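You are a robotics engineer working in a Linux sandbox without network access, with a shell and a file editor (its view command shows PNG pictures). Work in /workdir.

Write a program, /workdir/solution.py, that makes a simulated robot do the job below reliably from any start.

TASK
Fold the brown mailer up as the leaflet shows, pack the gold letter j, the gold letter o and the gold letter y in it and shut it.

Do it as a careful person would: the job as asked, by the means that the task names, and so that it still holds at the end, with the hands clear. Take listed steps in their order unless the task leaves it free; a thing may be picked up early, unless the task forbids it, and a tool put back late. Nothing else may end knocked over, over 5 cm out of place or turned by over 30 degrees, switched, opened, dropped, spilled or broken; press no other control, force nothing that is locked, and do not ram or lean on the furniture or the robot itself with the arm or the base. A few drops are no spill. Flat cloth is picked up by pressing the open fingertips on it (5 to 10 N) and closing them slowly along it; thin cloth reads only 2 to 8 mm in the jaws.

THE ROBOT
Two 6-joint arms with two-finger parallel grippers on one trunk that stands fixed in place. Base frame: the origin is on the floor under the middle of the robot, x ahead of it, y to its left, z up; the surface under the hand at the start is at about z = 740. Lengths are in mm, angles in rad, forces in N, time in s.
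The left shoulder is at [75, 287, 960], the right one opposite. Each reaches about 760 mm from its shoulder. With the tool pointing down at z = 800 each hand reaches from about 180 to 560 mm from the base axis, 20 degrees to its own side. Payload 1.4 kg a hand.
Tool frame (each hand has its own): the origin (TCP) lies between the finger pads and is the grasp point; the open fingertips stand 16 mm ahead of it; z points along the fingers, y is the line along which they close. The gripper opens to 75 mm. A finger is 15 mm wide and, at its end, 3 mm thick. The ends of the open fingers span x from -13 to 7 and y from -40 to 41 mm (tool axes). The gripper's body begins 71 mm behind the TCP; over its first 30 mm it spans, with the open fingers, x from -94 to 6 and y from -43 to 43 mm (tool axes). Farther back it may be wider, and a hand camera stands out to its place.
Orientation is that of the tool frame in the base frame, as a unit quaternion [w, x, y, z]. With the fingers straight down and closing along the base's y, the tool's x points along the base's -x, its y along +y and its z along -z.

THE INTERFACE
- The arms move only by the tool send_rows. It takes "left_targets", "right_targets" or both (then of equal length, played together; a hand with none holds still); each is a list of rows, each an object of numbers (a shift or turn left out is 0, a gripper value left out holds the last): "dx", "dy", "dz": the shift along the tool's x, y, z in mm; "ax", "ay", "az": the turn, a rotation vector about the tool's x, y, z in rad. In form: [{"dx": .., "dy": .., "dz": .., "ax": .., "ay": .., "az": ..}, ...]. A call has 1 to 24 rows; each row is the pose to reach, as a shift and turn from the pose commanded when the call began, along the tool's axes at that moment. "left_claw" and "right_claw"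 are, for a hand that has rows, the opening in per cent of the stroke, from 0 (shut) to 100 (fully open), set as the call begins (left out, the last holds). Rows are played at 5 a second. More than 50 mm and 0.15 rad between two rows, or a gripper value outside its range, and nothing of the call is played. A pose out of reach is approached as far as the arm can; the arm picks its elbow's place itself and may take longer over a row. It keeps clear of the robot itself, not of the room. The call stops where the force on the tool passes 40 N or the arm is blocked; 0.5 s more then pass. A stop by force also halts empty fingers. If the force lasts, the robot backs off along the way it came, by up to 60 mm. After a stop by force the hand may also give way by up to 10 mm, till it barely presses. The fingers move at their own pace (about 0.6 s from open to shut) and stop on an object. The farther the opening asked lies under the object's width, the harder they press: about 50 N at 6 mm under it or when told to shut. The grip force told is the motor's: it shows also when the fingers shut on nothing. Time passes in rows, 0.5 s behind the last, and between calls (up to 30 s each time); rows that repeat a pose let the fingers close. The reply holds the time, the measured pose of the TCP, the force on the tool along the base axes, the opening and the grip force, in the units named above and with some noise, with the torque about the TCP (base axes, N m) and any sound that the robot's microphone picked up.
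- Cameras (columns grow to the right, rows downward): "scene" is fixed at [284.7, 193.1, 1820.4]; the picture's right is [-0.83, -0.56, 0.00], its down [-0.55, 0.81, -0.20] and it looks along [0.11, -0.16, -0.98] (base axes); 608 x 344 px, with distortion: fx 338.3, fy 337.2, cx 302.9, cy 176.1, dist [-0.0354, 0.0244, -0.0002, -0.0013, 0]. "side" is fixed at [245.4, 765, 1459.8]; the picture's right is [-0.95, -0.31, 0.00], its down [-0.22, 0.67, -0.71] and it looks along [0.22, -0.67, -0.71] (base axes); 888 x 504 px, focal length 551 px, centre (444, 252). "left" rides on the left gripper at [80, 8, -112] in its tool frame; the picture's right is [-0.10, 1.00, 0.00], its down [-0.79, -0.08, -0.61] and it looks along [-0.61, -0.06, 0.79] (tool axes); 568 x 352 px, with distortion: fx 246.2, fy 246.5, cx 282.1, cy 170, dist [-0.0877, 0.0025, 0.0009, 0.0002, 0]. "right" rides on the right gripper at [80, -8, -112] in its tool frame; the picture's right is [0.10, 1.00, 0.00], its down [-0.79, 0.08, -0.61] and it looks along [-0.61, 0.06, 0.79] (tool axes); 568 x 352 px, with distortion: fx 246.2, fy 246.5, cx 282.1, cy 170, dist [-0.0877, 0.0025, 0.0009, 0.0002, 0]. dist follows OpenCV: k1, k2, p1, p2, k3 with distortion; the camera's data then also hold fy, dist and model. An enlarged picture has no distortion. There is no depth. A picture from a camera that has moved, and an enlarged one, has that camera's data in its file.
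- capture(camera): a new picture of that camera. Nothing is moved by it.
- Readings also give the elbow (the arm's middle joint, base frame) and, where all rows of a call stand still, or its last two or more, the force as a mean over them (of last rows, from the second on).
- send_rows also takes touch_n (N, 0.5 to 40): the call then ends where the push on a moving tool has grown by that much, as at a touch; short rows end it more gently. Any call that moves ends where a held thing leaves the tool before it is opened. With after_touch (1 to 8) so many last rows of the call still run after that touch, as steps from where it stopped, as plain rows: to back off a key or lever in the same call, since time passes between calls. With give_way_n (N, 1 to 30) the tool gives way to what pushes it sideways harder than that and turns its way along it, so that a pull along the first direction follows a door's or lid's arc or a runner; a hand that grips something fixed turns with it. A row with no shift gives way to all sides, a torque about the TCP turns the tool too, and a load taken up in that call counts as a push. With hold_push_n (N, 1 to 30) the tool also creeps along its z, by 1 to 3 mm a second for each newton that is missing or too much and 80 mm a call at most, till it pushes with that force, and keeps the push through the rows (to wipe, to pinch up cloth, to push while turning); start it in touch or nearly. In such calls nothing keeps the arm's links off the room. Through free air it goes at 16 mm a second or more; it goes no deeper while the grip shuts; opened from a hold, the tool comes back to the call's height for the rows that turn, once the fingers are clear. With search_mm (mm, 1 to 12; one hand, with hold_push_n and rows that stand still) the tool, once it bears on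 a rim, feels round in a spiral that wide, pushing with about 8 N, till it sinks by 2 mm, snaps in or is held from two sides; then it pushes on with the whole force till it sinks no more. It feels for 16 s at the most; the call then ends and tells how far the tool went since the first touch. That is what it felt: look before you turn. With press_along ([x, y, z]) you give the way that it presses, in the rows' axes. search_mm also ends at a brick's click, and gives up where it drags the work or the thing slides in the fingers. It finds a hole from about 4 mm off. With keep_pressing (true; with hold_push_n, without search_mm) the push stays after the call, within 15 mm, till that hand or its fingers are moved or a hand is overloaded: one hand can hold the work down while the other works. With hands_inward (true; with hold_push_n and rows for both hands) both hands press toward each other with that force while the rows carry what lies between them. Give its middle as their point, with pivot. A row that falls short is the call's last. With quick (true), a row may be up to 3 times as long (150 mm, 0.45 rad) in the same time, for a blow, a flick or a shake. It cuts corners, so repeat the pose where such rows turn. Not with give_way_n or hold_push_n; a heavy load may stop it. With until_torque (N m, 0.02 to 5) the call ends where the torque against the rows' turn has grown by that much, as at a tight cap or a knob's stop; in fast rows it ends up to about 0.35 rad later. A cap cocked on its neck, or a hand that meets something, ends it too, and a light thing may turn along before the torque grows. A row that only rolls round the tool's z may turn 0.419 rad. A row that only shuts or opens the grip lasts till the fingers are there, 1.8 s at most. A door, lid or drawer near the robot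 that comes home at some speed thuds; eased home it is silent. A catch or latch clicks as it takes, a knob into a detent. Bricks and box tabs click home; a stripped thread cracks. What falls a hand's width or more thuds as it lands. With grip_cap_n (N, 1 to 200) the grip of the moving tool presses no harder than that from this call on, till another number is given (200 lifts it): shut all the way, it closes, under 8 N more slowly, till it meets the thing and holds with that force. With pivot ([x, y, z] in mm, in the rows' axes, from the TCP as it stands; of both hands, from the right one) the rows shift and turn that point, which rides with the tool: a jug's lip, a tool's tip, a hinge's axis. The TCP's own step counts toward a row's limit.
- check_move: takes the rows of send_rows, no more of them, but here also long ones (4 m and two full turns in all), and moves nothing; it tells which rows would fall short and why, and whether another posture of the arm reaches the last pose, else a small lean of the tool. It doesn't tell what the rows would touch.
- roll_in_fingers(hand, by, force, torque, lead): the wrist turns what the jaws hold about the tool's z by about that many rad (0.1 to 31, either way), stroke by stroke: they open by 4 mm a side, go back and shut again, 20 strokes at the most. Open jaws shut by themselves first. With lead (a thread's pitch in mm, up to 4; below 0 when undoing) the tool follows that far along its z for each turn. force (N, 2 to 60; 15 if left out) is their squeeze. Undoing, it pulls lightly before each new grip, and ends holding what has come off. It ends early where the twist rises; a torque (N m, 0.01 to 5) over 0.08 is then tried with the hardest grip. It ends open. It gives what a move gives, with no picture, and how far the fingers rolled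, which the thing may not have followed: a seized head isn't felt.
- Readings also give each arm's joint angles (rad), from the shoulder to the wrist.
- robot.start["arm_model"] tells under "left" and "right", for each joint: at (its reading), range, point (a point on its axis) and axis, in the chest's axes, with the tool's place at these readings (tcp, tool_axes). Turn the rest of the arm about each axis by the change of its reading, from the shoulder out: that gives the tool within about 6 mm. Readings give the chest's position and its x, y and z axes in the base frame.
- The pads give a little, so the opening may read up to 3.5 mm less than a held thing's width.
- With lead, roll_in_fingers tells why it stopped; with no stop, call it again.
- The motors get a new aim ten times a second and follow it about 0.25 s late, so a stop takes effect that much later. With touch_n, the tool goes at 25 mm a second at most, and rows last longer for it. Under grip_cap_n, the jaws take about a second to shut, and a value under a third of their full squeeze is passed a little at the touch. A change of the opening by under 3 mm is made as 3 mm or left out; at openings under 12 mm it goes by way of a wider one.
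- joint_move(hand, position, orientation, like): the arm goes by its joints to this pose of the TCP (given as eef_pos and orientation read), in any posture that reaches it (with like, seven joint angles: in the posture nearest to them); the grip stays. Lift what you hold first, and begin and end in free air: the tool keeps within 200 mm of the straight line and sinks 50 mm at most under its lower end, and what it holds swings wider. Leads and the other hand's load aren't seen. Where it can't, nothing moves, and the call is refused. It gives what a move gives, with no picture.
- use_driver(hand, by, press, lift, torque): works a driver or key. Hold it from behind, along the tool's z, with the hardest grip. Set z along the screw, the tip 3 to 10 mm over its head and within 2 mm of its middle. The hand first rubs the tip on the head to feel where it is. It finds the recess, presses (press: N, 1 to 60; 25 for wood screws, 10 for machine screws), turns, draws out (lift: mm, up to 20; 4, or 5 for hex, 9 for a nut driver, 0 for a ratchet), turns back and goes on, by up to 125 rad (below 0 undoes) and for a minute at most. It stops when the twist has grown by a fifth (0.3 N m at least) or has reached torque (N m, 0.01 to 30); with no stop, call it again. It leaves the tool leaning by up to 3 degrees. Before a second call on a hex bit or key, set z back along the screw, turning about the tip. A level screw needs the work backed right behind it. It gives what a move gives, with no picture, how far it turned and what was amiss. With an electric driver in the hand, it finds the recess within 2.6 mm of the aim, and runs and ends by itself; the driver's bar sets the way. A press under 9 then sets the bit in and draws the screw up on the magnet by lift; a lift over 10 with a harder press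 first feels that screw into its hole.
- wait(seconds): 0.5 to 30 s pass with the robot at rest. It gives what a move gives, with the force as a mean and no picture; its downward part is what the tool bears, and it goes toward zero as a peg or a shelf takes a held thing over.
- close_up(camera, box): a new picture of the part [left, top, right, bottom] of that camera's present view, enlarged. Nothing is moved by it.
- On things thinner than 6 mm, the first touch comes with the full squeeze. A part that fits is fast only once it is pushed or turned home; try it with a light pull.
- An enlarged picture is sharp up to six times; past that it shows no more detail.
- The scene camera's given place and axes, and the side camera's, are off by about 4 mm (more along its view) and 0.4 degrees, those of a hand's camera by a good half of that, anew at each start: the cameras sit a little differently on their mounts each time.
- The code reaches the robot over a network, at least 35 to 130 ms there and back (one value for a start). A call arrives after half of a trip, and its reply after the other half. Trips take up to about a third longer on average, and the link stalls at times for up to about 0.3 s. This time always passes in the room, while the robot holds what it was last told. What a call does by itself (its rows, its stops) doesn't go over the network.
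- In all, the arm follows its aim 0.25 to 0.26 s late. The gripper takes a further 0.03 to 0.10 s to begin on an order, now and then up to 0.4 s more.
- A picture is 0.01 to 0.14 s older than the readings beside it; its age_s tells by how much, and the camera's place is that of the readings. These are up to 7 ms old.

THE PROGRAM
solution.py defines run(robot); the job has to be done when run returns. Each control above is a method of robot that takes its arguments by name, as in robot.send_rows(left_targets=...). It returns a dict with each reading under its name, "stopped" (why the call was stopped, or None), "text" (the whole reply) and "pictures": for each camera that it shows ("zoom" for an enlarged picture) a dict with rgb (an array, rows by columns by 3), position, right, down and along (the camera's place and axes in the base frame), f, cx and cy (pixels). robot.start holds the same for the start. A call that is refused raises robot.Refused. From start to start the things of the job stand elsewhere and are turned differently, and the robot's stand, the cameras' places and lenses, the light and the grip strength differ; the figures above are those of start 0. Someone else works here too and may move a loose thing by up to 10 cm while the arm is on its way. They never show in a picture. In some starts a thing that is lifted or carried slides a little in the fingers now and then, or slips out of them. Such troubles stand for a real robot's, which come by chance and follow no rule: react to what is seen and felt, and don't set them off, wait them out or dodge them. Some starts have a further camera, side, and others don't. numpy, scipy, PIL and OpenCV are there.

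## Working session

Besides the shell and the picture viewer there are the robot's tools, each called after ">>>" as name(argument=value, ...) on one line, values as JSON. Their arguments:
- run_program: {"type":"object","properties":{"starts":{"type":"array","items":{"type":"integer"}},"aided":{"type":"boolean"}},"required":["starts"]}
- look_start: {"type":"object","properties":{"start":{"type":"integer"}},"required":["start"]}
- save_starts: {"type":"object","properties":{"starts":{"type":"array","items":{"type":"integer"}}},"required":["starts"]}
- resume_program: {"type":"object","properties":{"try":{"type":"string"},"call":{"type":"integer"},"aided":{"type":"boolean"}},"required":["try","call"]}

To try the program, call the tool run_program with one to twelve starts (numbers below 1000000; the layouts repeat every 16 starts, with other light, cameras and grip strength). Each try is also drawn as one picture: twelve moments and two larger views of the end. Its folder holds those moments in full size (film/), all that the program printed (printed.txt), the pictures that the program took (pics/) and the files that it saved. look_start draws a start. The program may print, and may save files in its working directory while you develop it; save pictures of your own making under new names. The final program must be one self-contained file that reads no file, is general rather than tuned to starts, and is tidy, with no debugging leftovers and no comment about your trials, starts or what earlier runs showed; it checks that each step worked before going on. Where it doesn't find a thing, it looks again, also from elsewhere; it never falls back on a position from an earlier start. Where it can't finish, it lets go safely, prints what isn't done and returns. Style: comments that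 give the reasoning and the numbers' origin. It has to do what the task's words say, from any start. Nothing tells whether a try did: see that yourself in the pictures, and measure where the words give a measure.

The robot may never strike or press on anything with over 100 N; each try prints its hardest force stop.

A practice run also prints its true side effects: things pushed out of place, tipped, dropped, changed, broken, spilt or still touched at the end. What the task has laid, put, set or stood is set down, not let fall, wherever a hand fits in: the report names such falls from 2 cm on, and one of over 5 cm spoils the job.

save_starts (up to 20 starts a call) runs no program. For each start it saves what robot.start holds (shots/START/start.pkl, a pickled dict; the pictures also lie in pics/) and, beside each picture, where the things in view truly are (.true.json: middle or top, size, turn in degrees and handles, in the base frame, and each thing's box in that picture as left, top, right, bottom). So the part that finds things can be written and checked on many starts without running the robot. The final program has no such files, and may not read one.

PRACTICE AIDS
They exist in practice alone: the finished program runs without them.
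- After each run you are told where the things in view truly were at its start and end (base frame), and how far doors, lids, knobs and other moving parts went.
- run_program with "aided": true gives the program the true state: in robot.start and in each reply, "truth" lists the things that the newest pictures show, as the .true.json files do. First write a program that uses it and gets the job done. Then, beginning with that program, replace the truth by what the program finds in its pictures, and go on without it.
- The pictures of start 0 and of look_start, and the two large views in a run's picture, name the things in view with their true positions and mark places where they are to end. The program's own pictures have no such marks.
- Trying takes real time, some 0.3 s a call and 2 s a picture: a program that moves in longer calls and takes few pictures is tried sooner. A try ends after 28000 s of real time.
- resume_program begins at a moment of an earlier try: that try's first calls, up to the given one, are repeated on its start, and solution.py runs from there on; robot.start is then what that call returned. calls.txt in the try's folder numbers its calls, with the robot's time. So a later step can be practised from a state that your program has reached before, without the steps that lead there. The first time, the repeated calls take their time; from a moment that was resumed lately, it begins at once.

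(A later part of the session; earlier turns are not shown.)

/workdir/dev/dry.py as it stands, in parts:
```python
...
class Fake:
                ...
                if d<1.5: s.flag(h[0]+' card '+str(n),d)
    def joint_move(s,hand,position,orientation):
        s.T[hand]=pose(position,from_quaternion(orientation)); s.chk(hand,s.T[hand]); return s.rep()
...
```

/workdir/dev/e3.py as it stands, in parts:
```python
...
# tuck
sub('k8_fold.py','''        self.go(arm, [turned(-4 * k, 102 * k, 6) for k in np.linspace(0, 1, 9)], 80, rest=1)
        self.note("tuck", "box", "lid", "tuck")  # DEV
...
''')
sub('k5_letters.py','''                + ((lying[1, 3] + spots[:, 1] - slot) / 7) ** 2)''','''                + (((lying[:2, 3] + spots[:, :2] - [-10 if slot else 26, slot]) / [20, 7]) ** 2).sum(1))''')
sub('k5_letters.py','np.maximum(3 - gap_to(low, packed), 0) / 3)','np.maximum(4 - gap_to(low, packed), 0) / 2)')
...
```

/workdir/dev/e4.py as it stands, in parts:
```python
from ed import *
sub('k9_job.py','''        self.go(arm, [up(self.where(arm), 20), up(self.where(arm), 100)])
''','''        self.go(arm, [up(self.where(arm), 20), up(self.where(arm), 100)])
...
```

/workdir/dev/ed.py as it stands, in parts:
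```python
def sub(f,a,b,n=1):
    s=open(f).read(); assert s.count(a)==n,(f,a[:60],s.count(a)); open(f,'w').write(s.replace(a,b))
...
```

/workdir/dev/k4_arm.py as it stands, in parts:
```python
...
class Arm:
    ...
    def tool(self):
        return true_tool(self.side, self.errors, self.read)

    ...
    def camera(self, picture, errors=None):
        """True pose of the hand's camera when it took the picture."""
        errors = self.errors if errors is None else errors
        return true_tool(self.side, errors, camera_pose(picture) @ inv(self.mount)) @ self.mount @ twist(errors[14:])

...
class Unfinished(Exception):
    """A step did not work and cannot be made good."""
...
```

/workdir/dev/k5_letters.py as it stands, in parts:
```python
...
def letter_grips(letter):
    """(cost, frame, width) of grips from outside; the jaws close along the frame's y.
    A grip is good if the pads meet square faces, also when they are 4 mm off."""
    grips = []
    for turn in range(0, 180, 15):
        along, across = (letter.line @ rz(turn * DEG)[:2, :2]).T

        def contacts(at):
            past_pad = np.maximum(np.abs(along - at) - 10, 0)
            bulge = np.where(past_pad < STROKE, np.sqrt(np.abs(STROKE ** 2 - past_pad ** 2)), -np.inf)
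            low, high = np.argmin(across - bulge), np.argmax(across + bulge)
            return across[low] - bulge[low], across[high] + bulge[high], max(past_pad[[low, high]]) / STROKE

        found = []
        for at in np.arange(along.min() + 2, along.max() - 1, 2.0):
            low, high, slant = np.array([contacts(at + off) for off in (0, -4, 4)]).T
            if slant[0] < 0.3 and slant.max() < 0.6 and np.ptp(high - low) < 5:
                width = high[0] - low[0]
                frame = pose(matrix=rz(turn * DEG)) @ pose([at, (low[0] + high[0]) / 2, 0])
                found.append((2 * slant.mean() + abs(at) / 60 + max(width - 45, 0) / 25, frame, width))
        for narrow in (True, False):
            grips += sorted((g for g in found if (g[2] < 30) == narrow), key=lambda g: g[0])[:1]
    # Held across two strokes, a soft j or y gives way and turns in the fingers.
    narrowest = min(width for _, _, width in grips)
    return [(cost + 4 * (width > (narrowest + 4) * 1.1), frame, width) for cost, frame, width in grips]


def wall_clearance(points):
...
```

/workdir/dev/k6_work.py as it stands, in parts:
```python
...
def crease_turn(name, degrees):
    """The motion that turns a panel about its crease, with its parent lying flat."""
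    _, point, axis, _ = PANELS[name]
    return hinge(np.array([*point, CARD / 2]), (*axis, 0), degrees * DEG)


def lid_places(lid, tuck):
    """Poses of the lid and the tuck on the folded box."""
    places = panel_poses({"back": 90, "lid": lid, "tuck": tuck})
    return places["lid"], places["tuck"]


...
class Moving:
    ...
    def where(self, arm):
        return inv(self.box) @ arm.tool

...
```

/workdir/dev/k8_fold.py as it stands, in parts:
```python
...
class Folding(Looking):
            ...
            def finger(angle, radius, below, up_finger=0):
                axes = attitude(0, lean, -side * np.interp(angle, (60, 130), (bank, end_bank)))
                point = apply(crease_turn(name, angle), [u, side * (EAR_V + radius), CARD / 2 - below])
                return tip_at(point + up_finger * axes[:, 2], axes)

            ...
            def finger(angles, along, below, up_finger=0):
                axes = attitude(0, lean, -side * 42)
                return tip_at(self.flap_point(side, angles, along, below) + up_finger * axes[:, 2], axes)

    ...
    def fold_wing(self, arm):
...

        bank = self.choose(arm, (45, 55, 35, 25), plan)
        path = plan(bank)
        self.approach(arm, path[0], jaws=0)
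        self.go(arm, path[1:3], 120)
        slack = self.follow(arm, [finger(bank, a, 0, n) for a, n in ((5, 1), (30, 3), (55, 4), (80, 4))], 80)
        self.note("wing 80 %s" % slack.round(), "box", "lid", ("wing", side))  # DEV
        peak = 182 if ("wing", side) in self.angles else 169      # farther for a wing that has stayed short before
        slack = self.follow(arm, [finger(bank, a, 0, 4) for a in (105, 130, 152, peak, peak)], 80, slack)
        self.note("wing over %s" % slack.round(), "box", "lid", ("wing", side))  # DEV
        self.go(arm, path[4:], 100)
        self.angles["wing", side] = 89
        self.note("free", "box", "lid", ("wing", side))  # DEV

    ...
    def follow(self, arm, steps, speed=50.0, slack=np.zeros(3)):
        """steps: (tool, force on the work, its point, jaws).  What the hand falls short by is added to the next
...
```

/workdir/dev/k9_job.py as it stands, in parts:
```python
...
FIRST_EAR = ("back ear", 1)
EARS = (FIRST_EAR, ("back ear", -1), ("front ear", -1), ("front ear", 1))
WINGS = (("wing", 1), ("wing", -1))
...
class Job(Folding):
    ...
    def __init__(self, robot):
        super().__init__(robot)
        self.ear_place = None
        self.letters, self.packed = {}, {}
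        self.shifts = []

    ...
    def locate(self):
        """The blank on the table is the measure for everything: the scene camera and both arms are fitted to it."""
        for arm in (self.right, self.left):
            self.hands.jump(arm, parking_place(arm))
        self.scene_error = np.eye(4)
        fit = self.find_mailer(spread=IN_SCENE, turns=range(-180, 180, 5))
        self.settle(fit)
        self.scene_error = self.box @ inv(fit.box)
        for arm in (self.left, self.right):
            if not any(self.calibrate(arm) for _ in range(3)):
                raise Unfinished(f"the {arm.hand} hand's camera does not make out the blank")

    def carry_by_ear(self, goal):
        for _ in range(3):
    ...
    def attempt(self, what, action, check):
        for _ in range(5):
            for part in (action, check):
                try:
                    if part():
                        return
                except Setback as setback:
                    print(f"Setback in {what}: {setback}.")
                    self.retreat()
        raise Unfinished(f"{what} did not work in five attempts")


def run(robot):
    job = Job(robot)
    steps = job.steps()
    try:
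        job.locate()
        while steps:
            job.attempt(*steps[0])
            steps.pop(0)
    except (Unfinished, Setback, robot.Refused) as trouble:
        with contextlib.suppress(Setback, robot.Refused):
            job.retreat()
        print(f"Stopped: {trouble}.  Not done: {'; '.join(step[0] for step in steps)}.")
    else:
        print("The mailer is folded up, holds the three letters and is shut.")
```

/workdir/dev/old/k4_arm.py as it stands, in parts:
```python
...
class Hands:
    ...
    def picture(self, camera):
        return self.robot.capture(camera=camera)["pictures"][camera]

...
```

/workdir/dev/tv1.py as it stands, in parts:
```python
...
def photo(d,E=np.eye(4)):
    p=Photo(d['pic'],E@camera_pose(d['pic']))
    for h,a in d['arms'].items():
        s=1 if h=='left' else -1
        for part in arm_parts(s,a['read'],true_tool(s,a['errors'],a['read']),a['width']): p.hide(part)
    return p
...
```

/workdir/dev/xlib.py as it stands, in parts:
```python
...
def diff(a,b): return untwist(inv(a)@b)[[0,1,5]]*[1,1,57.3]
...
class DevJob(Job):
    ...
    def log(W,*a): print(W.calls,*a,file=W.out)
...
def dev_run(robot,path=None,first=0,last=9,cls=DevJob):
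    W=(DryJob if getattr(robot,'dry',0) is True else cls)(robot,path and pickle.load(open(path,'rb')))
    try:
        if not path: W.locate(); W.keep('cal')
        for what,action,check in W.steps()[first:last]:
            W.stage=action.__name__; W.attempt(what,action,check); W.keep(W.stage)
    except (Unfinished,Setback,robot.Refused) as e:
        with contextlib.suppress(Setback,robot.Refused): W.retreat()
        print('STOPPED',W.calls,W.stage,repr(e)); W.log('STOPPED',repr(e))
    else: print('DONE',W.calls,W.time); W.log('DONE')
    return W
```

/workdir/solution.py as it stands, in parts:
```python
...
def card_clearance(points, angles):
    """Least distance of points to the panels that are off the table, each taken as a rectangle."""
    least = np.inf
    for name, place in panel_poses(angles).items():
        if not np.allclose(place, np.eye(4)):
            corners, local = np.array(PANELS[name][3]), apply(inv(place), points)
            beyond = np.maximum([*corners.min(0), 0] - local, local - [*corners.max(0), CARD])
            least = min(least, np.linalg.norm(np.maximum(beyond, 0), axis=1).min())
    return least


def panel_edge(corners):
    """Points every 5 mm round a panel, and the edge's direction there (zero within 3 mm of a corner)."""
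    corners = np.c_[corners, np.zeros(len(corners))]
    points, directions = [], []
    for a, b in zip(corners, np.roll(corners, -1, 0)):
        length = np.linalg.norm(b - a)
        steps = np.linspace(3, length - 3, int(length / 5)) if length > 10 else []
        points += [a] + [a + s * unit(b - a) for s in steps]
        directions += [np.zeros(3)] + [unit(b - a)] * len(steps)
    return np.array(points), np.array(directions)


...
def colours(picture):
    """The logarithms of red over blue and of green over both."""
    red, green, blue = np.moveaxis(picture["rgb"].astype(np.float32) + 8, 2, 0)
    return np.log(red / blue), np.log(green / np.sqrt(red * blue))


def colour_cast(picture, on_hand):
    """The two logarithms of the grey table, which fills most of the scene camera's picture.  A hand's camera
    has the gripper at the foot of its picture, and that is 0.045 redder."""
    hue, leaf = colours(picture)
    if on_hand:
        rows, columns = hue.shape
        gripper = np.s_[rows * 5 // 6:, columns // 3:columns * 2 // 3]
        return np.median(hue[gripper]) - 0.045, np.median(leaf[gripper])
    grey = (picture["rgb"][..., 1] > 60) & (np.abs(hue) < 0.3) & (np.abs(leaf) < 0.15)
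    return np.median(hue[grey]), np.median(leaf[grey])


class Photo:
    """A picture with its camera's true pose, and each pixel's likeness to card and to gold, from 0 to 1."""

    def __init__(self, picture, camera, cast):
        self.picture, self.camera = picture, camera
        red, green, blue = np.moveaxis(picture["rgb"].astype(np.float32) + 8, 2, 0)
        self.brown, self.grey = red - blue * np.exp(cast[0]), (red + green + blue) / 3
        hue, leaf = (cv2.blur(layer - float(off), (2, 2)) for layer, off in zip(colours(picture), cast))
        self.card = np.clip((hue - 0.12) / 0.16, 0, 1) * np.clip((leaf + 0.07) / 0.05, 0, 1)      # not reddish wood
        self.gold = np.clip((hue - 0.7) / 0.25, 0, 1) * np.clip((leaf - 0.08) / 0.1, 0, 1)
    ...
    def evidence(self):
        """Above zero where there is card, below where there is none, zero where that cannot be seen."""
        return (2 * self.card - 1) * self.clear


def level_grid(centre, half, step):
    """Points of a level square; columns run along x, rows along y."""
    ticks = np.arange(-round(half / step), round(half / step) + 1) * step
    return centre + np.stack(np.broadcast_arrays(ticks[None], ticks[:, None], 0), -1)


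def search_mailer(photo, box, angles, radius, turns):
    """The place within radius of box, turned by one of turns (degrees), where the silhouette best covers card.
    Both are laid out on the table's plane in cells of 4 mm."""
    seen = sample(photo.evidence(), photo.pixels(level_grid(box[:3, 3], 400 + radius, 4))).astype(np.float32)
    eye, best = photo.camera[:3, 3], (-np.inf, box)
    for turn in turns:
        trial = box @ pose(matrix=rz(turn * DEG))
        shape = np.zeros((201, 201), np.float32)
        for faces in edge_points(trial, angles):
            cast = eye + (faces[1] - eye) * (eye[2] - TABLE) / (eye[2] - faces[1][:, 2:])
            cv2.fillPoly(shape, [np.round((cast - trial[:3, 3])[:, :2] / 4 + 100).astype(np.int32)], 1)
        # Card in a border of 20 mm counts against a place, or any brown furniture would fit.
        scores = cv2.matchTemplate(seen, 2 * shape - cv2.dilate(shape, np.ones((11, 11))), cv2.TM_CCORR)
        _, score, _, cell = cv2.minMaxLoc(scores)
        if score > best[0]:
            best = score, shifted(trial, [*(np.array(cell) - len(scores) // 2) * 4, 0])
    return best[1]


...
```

```bash
cd /workdir; cat dev/build.py dev/mk.sh; cat dev/dry.py | head -60
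```

```text
import sys,re
out=[]
for f in sys.argv[1:]:
    out.append(''.join(l for l in open('/workdir/dev/'+f) if not l.rstrip().endswith('# DEV')))
open('/workdir/solution.py','w').write('\n'.join(out))
#!/bin/bash
# mk.sh xN.py [pkl]: build a dev solution (keeps DEV notes) and dry-run it
cd /workdir/dev; cat $(ls k[0-9]_*.py) xlib.py $1 | grep -v '^from [kx][0-9l].*# DEV$' > ../solution.py
python3 dry.py ${START:-10} ${2:-$(grep -o "/workdir/runs/[^']*pkl" $1 | head -1)}
"""Dry run of solution.py on a perfect kinematic robot: reach margins, hand-hand and hand-card clearance."""
import sys,pickle,runpy,os,traceback,builtins
sys.path.insert(0,'/workdir/dev')
from k4_arm import *
def hand_sdf(P,w):
    x,y,z=P.T; a=np.abs(y)-w/2
    th=np.maximum(3+(16-z)*.152,6.5+(-7-z)*.44)
    fin=np.max([-a,(a-th)*.92,z-16,x-7,((-6-x)*71+(z-16)*88)/113,-68-z,-94-x],0)
    box=lambda c,h: np.linalg.norm(np.maximum(np.abs(P-c)-h,0),axis=1)+np.minimum((np.abs(P-c)-h).max(1),0)
    mot=np.maximum(np.hypot(x+44,y)-32,np.abs(z+150)-70)
    return fin,np.min([box([-44,0,-76],[50,45,8]),mot,box([86,0,-120],[16,22,15]),box([30,0,-122],[50,12,7])],0)
def hand_pts(w):
    p=[]
    for s in(1,-1):
        for z in np.arange(16,-69,-7.):
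            th=max(3+(16-z)*.152,6.5+(-7-z)*.44)
            for x in np.linspace(max(-6-(16-z)*88/71,-94),7,6): p+=[[x,s*w/2,z],[x,s*(w/2+th),z]]
    p+=[[x,y,z] for x in np.linspace(-94,6,6) for y in(-45,0,45) for z in(-68,-84)]
    p+=[[-44+32*np.cos(a),32*np.sin(a),z] for a in np.arange(8)*.785 for z in np.arange(-90,-230,-20)]
    p+=[[x,y,z] for x in(20,45,70,102) for y in(-20,20) for z in(-105,-135)]
    return np.array(p)
def samples(c):
    c=np.array(c,np.float32); g=np.array([(u,v) for u in np.arange(c[:,0].min(),c[:,0].max(),4) for v in np.arange(c[:,1].min(),c[:,1].max(),4) if cv2.pointPolygonTest(c,(float(u),float(v)),False)>=0])
    e=np.concatenate([np.linspace(a,b,int(np.linalg.norm(b-a)/3)+2) for a,b in zip(c,np.roll(c,-1,0))])
    g=np.r_[g,e]; return np.c_[g,np.full(len(g),1.5)]
SAMP={n:samples(p[3]) for n,p in PANELS.items()}
class Refused(Exception): pass
WORST={}
class Fake:
    Refused=Refused; dry=True; work=None
    def __init__(s,start,reads):
        s.start=start; s.T=reads; s.n=0; s.w={'left':75,'right':75}
    def rep(s):
        s.n+=1
        r=dict(stopped=None,text='',truth=[],pictures={c:p for c,p in s.start['pictures'].items()},time_s=s.n); r['pictures']['zoom']=r['pictures']['scene']
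        st=[f.name for f in traceback.extract_stack()]; fw=max([0]+[v for k,v in dict(straddle=60,hold_wall=9,pinch=2.4,raise_wall=2.4,hold_lid=2.4,pack=10).items() if k in st and 'travel' not in st or k=='pack' and k in st])
        if 'seat_tabs' in st: r['heard']='click'
        for h,T in s.T.items():
            r.update({h+'_eef_pos':T[:3,3].tolist(),h+'_orientation':to_quaternion(T[:3,:3]),h+'_wrist_force':[0,0,0],h+'_ft_torque':[0,0,0],h+'_width':max(s.w[h],fw),h+'_grasp_force':0})
        return r
    def flag(s,kind,val,info=''):
        fr=tuple(f.lineno for f in traceback.extract_stack() if f.filename.endswith('solution.py') and f.name not in('move','play','go','g','travel','approach','run','<module>','attempt','park','reach'))
        nm=[f.name for f in traceback.extract_stack() if f.filename.endswith('solution.py') and f.name not in('move','play','go','g')][-1]
        k=(getattr(s.work,'stage',''),nm,fr[-1:],kind)
        if k not in WORST or val<WORST[k][0]: WORST[k]=(val,s.n,info)
    def chk(s,h,T):
        side=1 if h=='left' else -1; oh='left' if h=='right' else 'right'
        q,m=inverse(side,T); b=beam_clearance(side,T); o=s.T[oh]; w=np.array([[-46,0,z] for z in(-160,-178,-195)])
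        d=np.linalg.norm(apply(T,w)[:,None]-apply(o,w)[None],axis=2).min()-135
        if m<.04: s.flag(h[0]+' joint',m*100,q.round(2))
        if b<5: s.flag(h[0]+' beam',b)
        if d<5: s.flag(h[0]+' wrists',d)
        W=s.work
        if W is None: return
        A,B=(W.left,W.right) if side>0 else (W.right,W.left)
        Tt,Ot=true_tool(side,A.errors,T),true_tool(-side,B.errors,o)
        if np.linalg.norm(Tt[:3,3]-Ot[:3,3])<400:
            d=np.min(hand_sdf(apply(inv(Ot)@Tt,hand_pts(s.w[h])),s.w[oh]))
            if d<12: s.flag(h[0]+' hands',d)
        P=apply(Tt,hand_pts(s.w[h])); low=P[hand_pts(s.w[h])[:,2]<-30][:,2].min()-TABLE
```

```bash
cd /workdir/dev; cat > e5.py <<'E'
from ed import *
sub('k5_letters.py','''(width > (narrowest + 4) * 1.1)''','''(width > 1.18 * narrowest)''')
sub('k8_fold.py','''        slack = self.follow(arm, [finger(bank, a, 0, 4) for a in (105, 130, 152, peak, peak)], 80, slack)''','''        self.follow(arm, [finger(bank, a, 0, 4) for a in (105, 130, 152, peak, peak)], 80, slack)''')
sub('k9_job.py','''        self.ear_place = None
''','''        self.calibrated, self.ear_place = False, None
''')
sub('k9_job.py','''                raise Unfinished(f"the {arm.hand} hand's camera does not make out the blank")
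''','''                raise Unfinished(f"the {arm.hand} hand's camera does not make out the blank")
        self.calibrated = True
''')
sub('k9_job.py','''        return [
            ("standing the first''','''        return [
            ("finding the mailer", self.locate, lambda: self.calibrated),
            ("standing the first''')
sub('k9_job.py','''                except Setback as setback:''','''                except (Setback, self.robot.Refused) as setback:''')
sub('k9_job.py','''        job.locate()
        while steps''','''        while steps''')
sub('k9_job.py','''    except (Unfinished, Setback, robot.Refused) as trouble:
        with contextlib.suppress(Setback, robot.Refused):''','''    except Exception as trouble:      # whatever it is, the hands must not be left pressing on the card
        with contextlib.suppress(Setback, robot.Refused):''')
sub('xlib.py','W.steps()[first:last]','W.steps()[1:][first:last]')
E
python3 e5.py; mkdir -p old/061pre; cp k*.py old/061pre/
cat > astdiff.py <<'E'
import ast,sys,difflib,glob,os
def norm(d):
    src=''.join(l for f in sorted(glob.glob(d+'/k[0-9]_*.py')) for l in open(f) if not l.rstrip().endswith('# DEV'))
    t=ast.parse(src)
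    for n in ast.walk(t):
        if isinstance(n,(ast.FunctionDef,ast.ClassDef,ast.Module)) and ast.get_docstring(n) is not None: n.body=n.body[1:] or [ast.Pass()]
    return ast.unparse(t).split('\n')
for l in difflib.unified_diff(norm(sys.argv[1]),norm('.'),lineterm='',n=0): print(l[:230])
E
cat > k1_geom.py <<'E'
"""Folds the brown mailer up, packs the gold letters j, o and y in it and shuts it.

The card springs back: a crease bent to an angle a comes to rest at about 0.6 (a - 15 degrees).  Two hands cannot
hold two walls, four ears and a side flap at once, so the ears and flaps are creased beforehand on the table.
Then the box goes up as the leaflet shows: front and back with their ears in, each side flap up and over the ears
till its tabs click, the letters in, the lid's wings and tuck folded, the lid shut.

The arms' readings are some degrees off, more than 3 mm card allows.  So each arm is first fitted to what its
camera sees of the flat blank, and all paths are laid out in the frame of the mailer, which the scene camera
follows.  Every step ends with a check, and is repeated if that fails.

Lengths are in mm and forces in N.  Angles of creases and of the hand's attitude are in degrees, all others in rad.
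"""

import collections
import contextlib
import itertools
import re

import cv2
import numpy as np
from scipy.ndimage import map_coordinates
from scipy.optimize import least_squares
from scipy.spatial import cKDTree
from scipy.spatial.transform import Rotation

TABLE = 740.0          # the stated height of the table top
DEG = np.pi / 180


# --------------------------------------------------------------------------
# Geometry.  Poses are 4 x 4 matrices.
# --------------------------------------------------------------------------

def rot(vector):
    """The matrix of a rotation vector."""
    angle = float(np.linalg.norm(vector))
    if angle < 1e-12:
        return np.eye(3)
    x, y, z = np.asarray(vector, float) / angle
    k = np.array([[0, -z, y], [z, 0, -x], [-y, x, 0]])
    return np.eye(3) + np.sin(angle) * k + (1 - np.cos(angle)) * k @ k


def rx(a):
    return np.array([[1, 0, 0], [0, np.cos(a), -np.sin(a)], [0, np.sin(a), np.cos(a)]])


def ry(a):
    return np.array([[np.cos(a), 0, np.sin(a)], [0, 1, 0], [-np.sin(a), 0, np.cos(a)]])


def rz(a):
    return np.array([[np.cos(a), -np.sin(a), 0], [np.sin(a), np.cos(a), 0], [0, 0, 1]])


def rotvec(matrix):
    return Rotation.from_matrix(matrix).as_rotvec()


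def unit(vector):
    vector = np.asarray(vector, float)
    return vector / np.linalg.norm(vector)


def pose(position=(0, 0, 0), matrix=None):
    result = np.eye(4)
    result[:3, 3] = position
    if matrix is not None:
        result[:3, :3] = matrix
    return result


def inv(t):
    return pose(-t[:3, :3].T @ t[:3, 3], t[:3, :3].T)


def apply(t, points):
    return np.asarray(points, float) @ t[:3, :3].T + t[:3, 3]


def twist(x):
    """The pose for six numbers: a shift and a rotation vector."""
    return pose(x[:3], rot(x[3:]))


def untwist(t):
    return np.r_[t[:3, 3], rotvec(t[:3, :3])]


def shifted(t, offset):
    return pose(offset) @ t


def up(t, height):
    return shifted(t, [0, 0, height])


def between(a, b, share):
    turn = rotvec(a[:3, :3].T @ b[:3, :3])
    return pose(a[:3, 3] + share * (b[:3, 3] - a[:3, 3]), a[:3, :3] @ rot(share * turn))


def gap(a, b, radius=100):
    """How far two poses are apart, at most, for a point within radius of their origin."""
    step = untwist(inv(a) @ b)
    return np.linalg.norm(step[:3]) + radius * np.linalg.norm(step[3:])


def hinge(point, axis, angle):
    """The motion that turns about a line."""
    matrix = rot(np.asarray(axis, float) * angle)
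    return pose(np.asarray(point, float) - matrix @ point, matrix)


def from_quaternion(q):
    return Rotation.from_quat([q[1], q[2], q[3], q[0]]).as_matrix()


def to_quaternion(matrix):
    x, y, z, w = Rotation.from_matrix(matrix).as_quat()
    return [float(w), float(x), float(y), float(z)]


# --------------------------------------------------------------------------
# The arm's joints: swing, shoulder, elbow, wrist pitch, wrist yaw and roll,
# with the signs made alike for both arms.  Lengths and ranges are those of
# robot.start["arm_model"].  side is +1 for the left and -1 for the right.
# --------------------------------------------------------------------------

UPPER_ARM, FOREARM, FOREARM_KINK, WRIST_LINK = 264.0, 252.2, 0.2402, 74.0
WRIST_TO_TCP = np.array([44.0, 0.0, 166.4])
JOINT_LOW = np.array([-2.5, -1.53, 0.24, -1.535, -1.535, -2.059])
JOINT_HIGH = np.array([2.5, 2.05, 3.05, 1.535, 1.535, 2.059])


def arm_root(side):
    return np.array([60.0, 300.0 * side, 960.0])


def arm_points(side, q):
    """Shoulder, elbow, wrist pitch joint and wrist centre, and the tool's pose."""
    swing = rz(q[0])
    angles = (q[1], q[1] + q[2] - FOREARM_KINK, q[1] + q[2] + q[3])
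    points = [arm_root(side) + 20 * swing[:, 0]]
    for length, angle in zip((UPPER_ARM, FOREARM, WRIST_LINK), angles):
        points.append(points[-1] + length * (swing @ [np.sin(angle), 0, np.cos(angle)]))
    matrix = swing @ ry(angles[2]) @ rx(q[4]) @ rz(q[5])
    return points, pose(points[-1] + matrix @ WRIST_TO_TCP, matrix)


def forward(side, q):
    return arm_points(side, q)[1]


def inverse(side, tool):
    """Joint angles for a tool pose, and how far they are inside their ranges; 150 mm of reach count as 1 rad."""
    wrist = tool[:3, 3] - tool[:3, :3] @ WRIST_TO_TCP - arm_root(side)
    swing = np.arctan2(wrist[1], wrist[0])
    local = rz(-swing) @ tool[:3, :3]
    pitch = np.arctan2(local[0, 2], local[2, 2]) % (2 * np.pi)
    yaw = -np.arcsin(np.clip(local[1, 2], -1, 1))
    roll = np.arctan2(local[1, 0], local[1, 1])
    out = np.hypot(wrist[0], wrist[1]) - 20 - WRIST_LINK * np.sin(pitch)
    rise = wrist[2] - WRIST_LINK * np.cos(pitch)
    span = np.hypot(out, rise)
    bend = np.arccos(np.clip((span ** 2 - UPPER_ARM ** 2 - FOREARM ** 2) / (2 * UPPER_ARM * FOREARM), -1, 1))
    shoulder = np.arctan2(out, rise) - np.arctan2(FOREARM * np.sin(bend), UPPER_ARM + FOREARM * np.cos(bend))
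    elbow = bend + FOREARM_KINK
    q = np.array([swing, shoulder, elbow, pitch - shoulder - elbow, yaw, roll])
    stretch = (UPPER_ARM + FOREARM - span) / 150
    return q, min((q - JOINT_LOW).min(), (JOINT_HIGH - q).min(), stretch)

E
grep -n "read_joints" k*.py xlib.py dry.py
cat > k2_model.py <<'E'
from k1_geom import *  # DEV

# --------------------------------------------------------------------------
# The mailer.  Its frame has the origin on the table under the middle of the
# floor, u toward the lid and v to the left.  The figures were measured on
# enlarged pictures of the flat blank; the creases lie in the card's mid-plane.
# A side flap has three panels: outer wall, rim and inner wall with two tabs.
# --------------------------------------------------------------------------

U, V = np.array([1.0, 0, 0]), np.array([0, 1.0, 0])
CARD = 3.0
WALL_U, WALL_HEIGHT = 61.5, 74.5          # front and back wall: their creases and their height
EAR_V, EAR_END = 95.0, 152.3
SIDE_V, RIM_V, INNER_V, SIDE_END = 98.3, 173.3, 180.1, 252.5
LID_U, TUCK_U, TUCK_END = 136.0, 256.0, 324.7
WING_V, WING_END = 86.0, 152.0


def mirrored(half):
    return half + [(u, -v) for u, v in reversed(half)]


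def make_panels():
    """name: (parent, a point of the crease, its axis, corners when flat).  Panels in pairs are named (kind, side)."""
    front = [(-127.3, 5), (-131, 8.7), (-LID_U, 10), (-LID_U, EAR_V), (-WALL_U, EAR_V)]
    tuck = [(TUCK_U, 82), (304.7, 82), (312.4, 80.5), (318.8, 76.1), (323.2, 69.7), (TUCK_END, 62)]
    panels = {
        "floor": (None, None, None, mirrored([(-WALL_U, SIDE_V), (WALL_U, SIDE_V)])),
        "front": ("floor", (-WALL_U, 0), (0, 1), mirrored(front)),
        "back": ("floor", (WALL_U, 0), (0, -1), mirrored([(WALL_U, EAR_V), (LID_U, EAR_V)])),
        "lid": ("back", (LID_U, 0), (0, -1), mirrored([(LID_U, WING_V), (TUCK_U, WING_V)])),
        "tuck": ("lid", (TUCK_U, 0), (0, -1), mirrored(tuck)),
    }
    ear = [(134, EAR_V), (132, 127.7), (118, EAR_END), (68.3, EAR_END), (64.3, 148.3), (64.3, EAR_V)]
    wing = [(139, WING_V), (142, 103), (150, 118), (160, 129.5), (170, 139), (189, WING_END), (225.7, WING_END),
            (249.4, WING_V)]
    inner = [(58.3, INNER_V), (55.7, SIDE_END), (44, SIDE_END), (42.5, 255.7), (22, 255.7), (20.5, SIDE_END)]
    for s in (1, -1):
        for name, parent, crease, corners in (
                ("front ear", "front", EAR_V, [(-u, v) for u, v in ear]),
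                ("back ear", "back", EAR_V, ear),
                ("wing", "lid", WING_V, wing),
                ("outer", "floor", SIDE_V, [(-62.5, SIDE_V), (-62.5, RIM_V), (62.5, RIM_V), (62.5, SIDE_V)]),
                ("rim", ("outer", s), RIM_V, [(-58.5, RIM_V), (-58.3, INNER_V), (58.3, INNER_V), (58.5, RIM_V)]),
                ("inner", ("rim", s), INNER_V, inner + [(-u, v) for u, v in reversed(inner)])):
            panels[name, s] = (parent, (0, s * crease), (s, 0), [(u, s * v) for u, v in corners])
    return panels


PANELS = make_panels()


def flap(side):
    return ("outer", side), ("rim", side), ("inner", side)


def crease_turn(name, degrees):
    """The motion that turns a panel about its crease, with its parent lying flat."""
    _, point, axis, _ = PANELS[name]
    return hinge(np.array([*point, CARD / 2]), (*axis, 0), degrees * DEG)


def panel_poses(angles):
    """Where each panel has gone from its flat place, for these crease angles."""
    poses = {"floor": np.eye(4)}
    for name, (parent, *_) in PANELS.items():
        if parent is not None:
            poses[name] = poses[parent] @ crease_turn(name, angles.get(name, 0))
    return poses


def lid_places(lid, tuck):
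    """Poses of the lid and the tuck on the folded box."""
    places = panel_poses({"back": 90, "lid": lid, "tuck": tuck})
    return places["lid"], places["tuck"]


def rest_angle(peak):
    """Where a crease settles after it has been bent to peak: it is elastic up to 15 degrees and keeps 0.6 of more."""
    return 0.6 * (peak - 15)


def card_clearance(points, angles):
    """Least distance of points to the panels that are off the table, each taken as a rectangle."""
    least = np.inf
    for name, place in panel_poses(angles).items():
        if not np.allclose(place, np.eye(4)):
            corners, local = np.array(PANELS[name][3]), apply(inv(place), points)
            beyond = np.maximum([*corners.min(0), 0] - local, local - [*corners.max(0), CARD])
            least = min(least, np.linalg.norm(np.maximum(beyond, 0), axis=1).min())
    return least


def panel_edge(corners):
    """Points every 5 mm round a panel, and the edge's direction there (zero within 3 mm of a corner)."""
    corners = np.c_[corners, np.zeros(len(corners))]
    points, directions = [], []
    for a, b in zip(corners, np.roll(corners, -1, 0)):
        length = np.linalg.norm(b - a)
        steps = np.linspace(3, length - 3, int(length / 5)) if length > 10 else []
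        points += [a] + [a + s * unit(b - a) for s in steps]
        directions += [np.zeros(3)] + [unit(b - a)] * len(steps)
    return np.array(points), np.array(directions)


EDGES = {name: panel_edge(panel[3]) for name, panel in PANELS.items()}


def edge_points(box, angles):
    """For each panel of a mailer at the pose box, the points of its edge on its lower and on its upper face."""
    return [apply(box @ place, EDGES[name][0] + [[[0, 0, 0]], [[0, 0, CARD]]])
            for name, place in panel_poses(angles).items()]


def edge_directions(box, angles):
    return np.concatenate([EDGES[name][1] @ (box @ place)[:3, :3].T for name, place in panel_poses(angles).items()])


def station(x, y, degrees):
    """A pose on the table."""
    return pose([x, y, TABLE], rz(degrees * DEG))


def heading_of(place):
    return np.degrees(np.arctan2(place[1, 0], place[0, 0]))

E
cat > k3_vision.py <<'E'
from k2_model import *  # DEV

# --------------------------------------------------------------------------
# Pictures.  Colours are told by the logarithm of red over blue, which shadows
# do not change: it is 0 on the grey table, about 0.45 on card and over 1 on
# gold.  The thresholds lie between these values.
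# --------------------------------------------------------------------------

def camera_pose(picture):
    """The stated pose, with its rounded axes made square again."""
    left, _, right = np.linalg.svd(np.array([picture["right"], picture["down"], picture["along"]], float).T)
    return pose(picture["position"], left @ right)


def sample(layer, at):
    return map_coordinates(layer, np.moveaxis(at, -1, 0)[::-1], order=1, output=float)


def channels(picture):
    """Red, green and blue.  The added 8 keeps the grain in dark places from passing for colour."""
    return np.moveaxis(picture["rgb"].astype(np.float32) + 8, 2, 0)


def colours(picture):
    """The logarithms of red over blue and of green over both."""
    red, green, blue = channels(picture)
    return np.log(red / blue), np.log(green / np.sqrt(red * blue))


def colour_cast(picture, on_hand):
    """The two logarithms of the grey table, which fills most of the scene camera's picture.  A hand's camera
    has the gripper at the foot of its picture, and that is 0.045 redder."""
    hue, leaf = colours(picture)
    if on_hand:
        rows, columns = hue.shape
        gripper = np.s_[rows * 5 // 6:, columns // 3:columns * 2 // 3]
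        return np.median(hue[gripper]) - 0.045, np.median(leaf[gripper])
    grey = (picture["rgb"][..., 1] > 60) & (np.abs(hue) < 0.3) & (np.abs(leaf) < 0.15)
    return np.median(hue[grey]), np.median(leaf[grey])


class Photo:
    """A picture with its camera's true pose, and each pixel's likeness to card and to gold, from 0 to 1."""

    def __init__(self, picture, camera, cast):
        self.picture, self.camera = picture, camera
        red, green, blue = channels(picture)
        self.brown, self.grey = red - blue * np.exp(cast[0]), (red + green + blue) / 3
        hue, leaf = (cv2.blur(layer - float(off), (2, 2)) for layer, off in zip(colours(picture), cast))
        self.card = np.clip((hue - 0.12) / 0.16, 0, 1) * np.clip((leaf + 0.07) / 0.05, 0, 1)      # not reddish wood
        self.gold = np.clip((hue - 0.7) / 0.25, 0, 1) * np.clip((leaf - 0.08) / 0.1, 0, 1)
        self.clear = np.ones(red.shape, np.uint8)      # 0 where the robot is in the way

    def pixels(self, points):
        """Where points of the base frame show, by OpenCV's lens model."""
        seen, lens = apply(inv(self.camera), points), self.picture
        x, y = np.moveaxis(seen[..., :2] / np.maximum(seen[..., 2:], 10), -1, 0)
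        if lens.get("dist") is not None:
            k1, k2, p1, p2, k3 = lens["dist"]
            r2 = np.minimum(x * x + y * y, 2.8)        # the model folds back far outside the picture
            k = 1 + k1 * r2 + k2 * r2 ** 2 + k3 * r2 ** 3
            x, y = x * k + 2 * p1 * x * y + p2 * (r2 + 2 * x * x), y * k + p1 * (r2 + 2 * y * y) + 2 * p2 * x * y
        return np.stack([lens["cx"] + lens["f"] * x, lens["cy"] + lens.get("fy", lens["f"]) * y], -1)

    def hide(self, parts):
        """Leave out what the hull of each set of points covers."""
        for points in parts:
            cv2.fillConvexPoly(self.clear, cv2.convexHull(self.pixels(points).astype(np.int32)), 0)

    def shape(self, box, angles):
        """The mailer's silhouette, drawn to an eighth of a pixel."""
        mask = np.zeros_like(self.clear)
        for faces in edge_points(box, angles):
            for face in self.pixels(faces):
                cv2.fillPoly(mask, [np.round(face * 8).astype(np.int32)], 1, shift=3)
        return mask

    def evidence(self):
        """Above zero where there is card, below where there is none, zero where that cannot be seen."""
        return (2 * self.card - 1) * self.clear


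def level_grid(centre, half, step):
    """Points of a level square; columns run along x, rows along y."""
    ticks = np.arange(-round(half / step), round(half / step) + 1) * step
    return centre + np.stack(np.broadcast_arrays(ticks[None], ticks[:, None], 0), -1)


def search_mailer(photo, box, angles, radius, turns):
    """The place within radius of box, turned by one of turns (degrees), where the silhouette best covers card.
    Both are laid out on the table's plane in cells of 4 mm; the blank fits in 400 mm round its origin."""
    seen = sample(photo.evidence(), photo.pixels(level_grid(box[:3, 3], 400 + radius, 4))).astype(np.float32)
    eye, best = photo.camera[:3, 3], (-np.inf, box)
    for turn in turns:
        turned = box @ pose(matrix=rz(turn * DEG))
        shape = np.zeros((201, 201), np.float32)
        for faces in edge_points(turned, angles):
            cast = eye + (faces[1] - eye) * (eye[2] - TABLE) / (eye[2] - faces[1][:, 2:])
            cv2.fillPoly(shape, [np.round((cast - turned[:3, 3])[:, :2] / 4 + 100).astype(np.int32)], 1)
        # Card in a border of 20 mm counts against a place, or any brown furniture would fit.
        scores = cv2.matchTemplate(seen, 2 * shape - cv2.dilate(shape, np.ones((11, 11))), cv2.TM_CCORR)
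        _, score, _, cell = cv2.minMaxLoc(scores)
        if score > best[0]:
            best = score, shifted(turned, [*(np.array(cell) - len(scores) // 2) * 4, 0])
    return best[1]


def outline_of(photo, box, angles):
    """The edge points on the silhouette that are in plain view: their face, number, pixel and outward direction."""
    points, directions = np.concatenate(edge_points(box, angles), 1), edge_directions(box, angles)
    at = photo.pixels(points)
    along = photo.pixels(points[0] + directions) - at[0]
    length = np.linalg.norm(along, axis=1)
    numbers = np.tile(np.flatnonzero(length > 0.3 * np.median(length[length > 0])), 2)      # not seen end on
    hands = np.repeat([1, -1], len(numbers) // 2)      # either side of an edge may be the outer one
    across = along[numbers][:, ::-1] * [1, -1] / length[numbers, None] * hands[:, None]
    faces = ((at[:, numbers] * across).sum(2)).argmax(0)
    at, shape = at[faces, numbers], photo.shape(box, angles)
    keep = np.all([sample(shape, at + k * across) < 0.3 for k in (2, 4.5, 7)]
                  + [sample(photo.clear, at + k * across) > 0.9 for k in (-6, 6)], 0)
    return faces[keep], numbers[keep], at[keep], across[keep]


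def find_edges(photo, at, across, reach):
    """Seek the step from card to table within reach pixels across each point.  Gives its offset, or nan where
    the hue drops by less than 0.18, about half of card's.  The wider the search, the broader a band of card it
    asks for, to pass over other things' brown edges."""
    band = max(8, reach)       # in half pixels
    steps = np.arange(-2 * reach - band, 2 * reach + band + 1) / 2
    lines, along = at[:, None] + across[:, None] * steps[:, None], across[:, None, ::-1] * [1, -1]
    brown, grey, clear = (np.mean([sample(layer, lines + k * along) for k in (-1, 0, 1)], 0)
                          for layer in (photo.brown, photo.grey, photo.clear))
    hue = np.where(clear > 0.9, np.clip(brown / (grey + 1), 0, 0.45), np.nan)
    windows = np.lib.stride_tricks.sliding_window_view(hue, 2 * band + 1, axis=1)
    drop = np.nan_to_num(windows[..., 1:band - 2].mean(2) - windows[..., band + 3:-1].mean(2))
    best = np.argmax(drop - 0.002 * np.abs(steps[band:-band]), 1)      # of equal steps, the nearer one
    rows, near = np.arange(len(at))[:, None], best[:, None] + band + np.arange(-8, 9)
    weight = np.maximum(-np.diff(brown[rows, near]), 0) ** 2 + 1e-9
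    offset = (weight * (steps[near[:, 1:]] - 0.25)).sum(1) / weight.sum(1)
    return np.where(drop[rows[:, 0], best] > 0.18, offset, np.nan)


# How far the mailer's pose may be off in a fit: shift and turn along u, v and z.
IN_PLACE = np.array([2.5, 2.5, 0.1, 1e-4, 1e-4, 0.03])   # held, or seen a moment ago
ON_TABLE = np.array([20, 20, 0.1, 1e-4, 1e-4, 0.3])      # free to slide
IN_SCENE = np.array([40, 40, 6, 0.007, 0.007, 0.3])      # with the stated errors of the scene camera
IN_HAND = np.array([50, 50, 50, 0.3, 0.3, 0.3])          # seen from a hand whose errors are not yet known
NEAR_HAND = np.array([2, 2, 2, 0.005, 0.005, 0.005])     # and once they are


class Fit:
    """The mailer's pose and crease angles that fit a photo's edges.  Of so many points of the outline, a share
    is met to about 1.5 pixels.  play tells by how many degrees some panels may be off their angles."""

    def __init__(self, photo, box, angles, spread, play=None):
        play = play or {}
        scale = np.r_[spread, list(play.values())]

        def state(x):
            moved = x * scale
            return box @ twist(moved[:6]), {**angles, **{n: angles.get(n, 0) + a for n, a in zip(play, moved[6:])}}

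        x = np.zeros(len(scale))
        for reach in (24, 14, 7, 4, 3)[int(spread[0] < 10):]:      # pixels: from coarse to fine
            faces, numbers, at, across = outline_of(photo, *state(x))
            offset = find_edges(photo, at, across, reach)
            good = np.isfinite(offset)
            found = (at * across).sum(1) + offset

            def misfit(x):
                points = np.concatenate(edge_points(*state(x)), 1)[faces[good], numbers[good]]
                off = ((photo.pixels(points) * across[good]).sum(1) - found[good]) / max(reach / 6, 0.6)
                return np.r_[np.sign(off) * np.sqrt(np.log1p(off ** 2)), x]      # stray edges count little

            fit = least_squares(misfit, x, max_nfev=8, ftol=1e-3, x_scale="jac")
            x = fit.x
        self.box, self.angles = state(x)
        self.points = len(at)
        self.share = (np.abs(fit.fun[:-len(x)]) < 1.4).sum() / max(self.points, 30)
        self.information = (fit.jac.T @ fit.jac / np.outer(scale, scale))[:6, :6]


def panel_angle(photo, box, angles, name, candidates):
    """The angle at which the panel explains most card; where nothing tells, the nearest to that in angles."""
    evidence = photo.evidence()
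    return max(candidates, key=lambda angle: (evidence * photo.shape(box, {**angles, name: angle})).sum()
               - 0.5 * abs(angle - angles.get(name, 0)))

E
sed -i 's/rim_of/outline_of/g' tv.py t12.py
```

```text
(no output)
```

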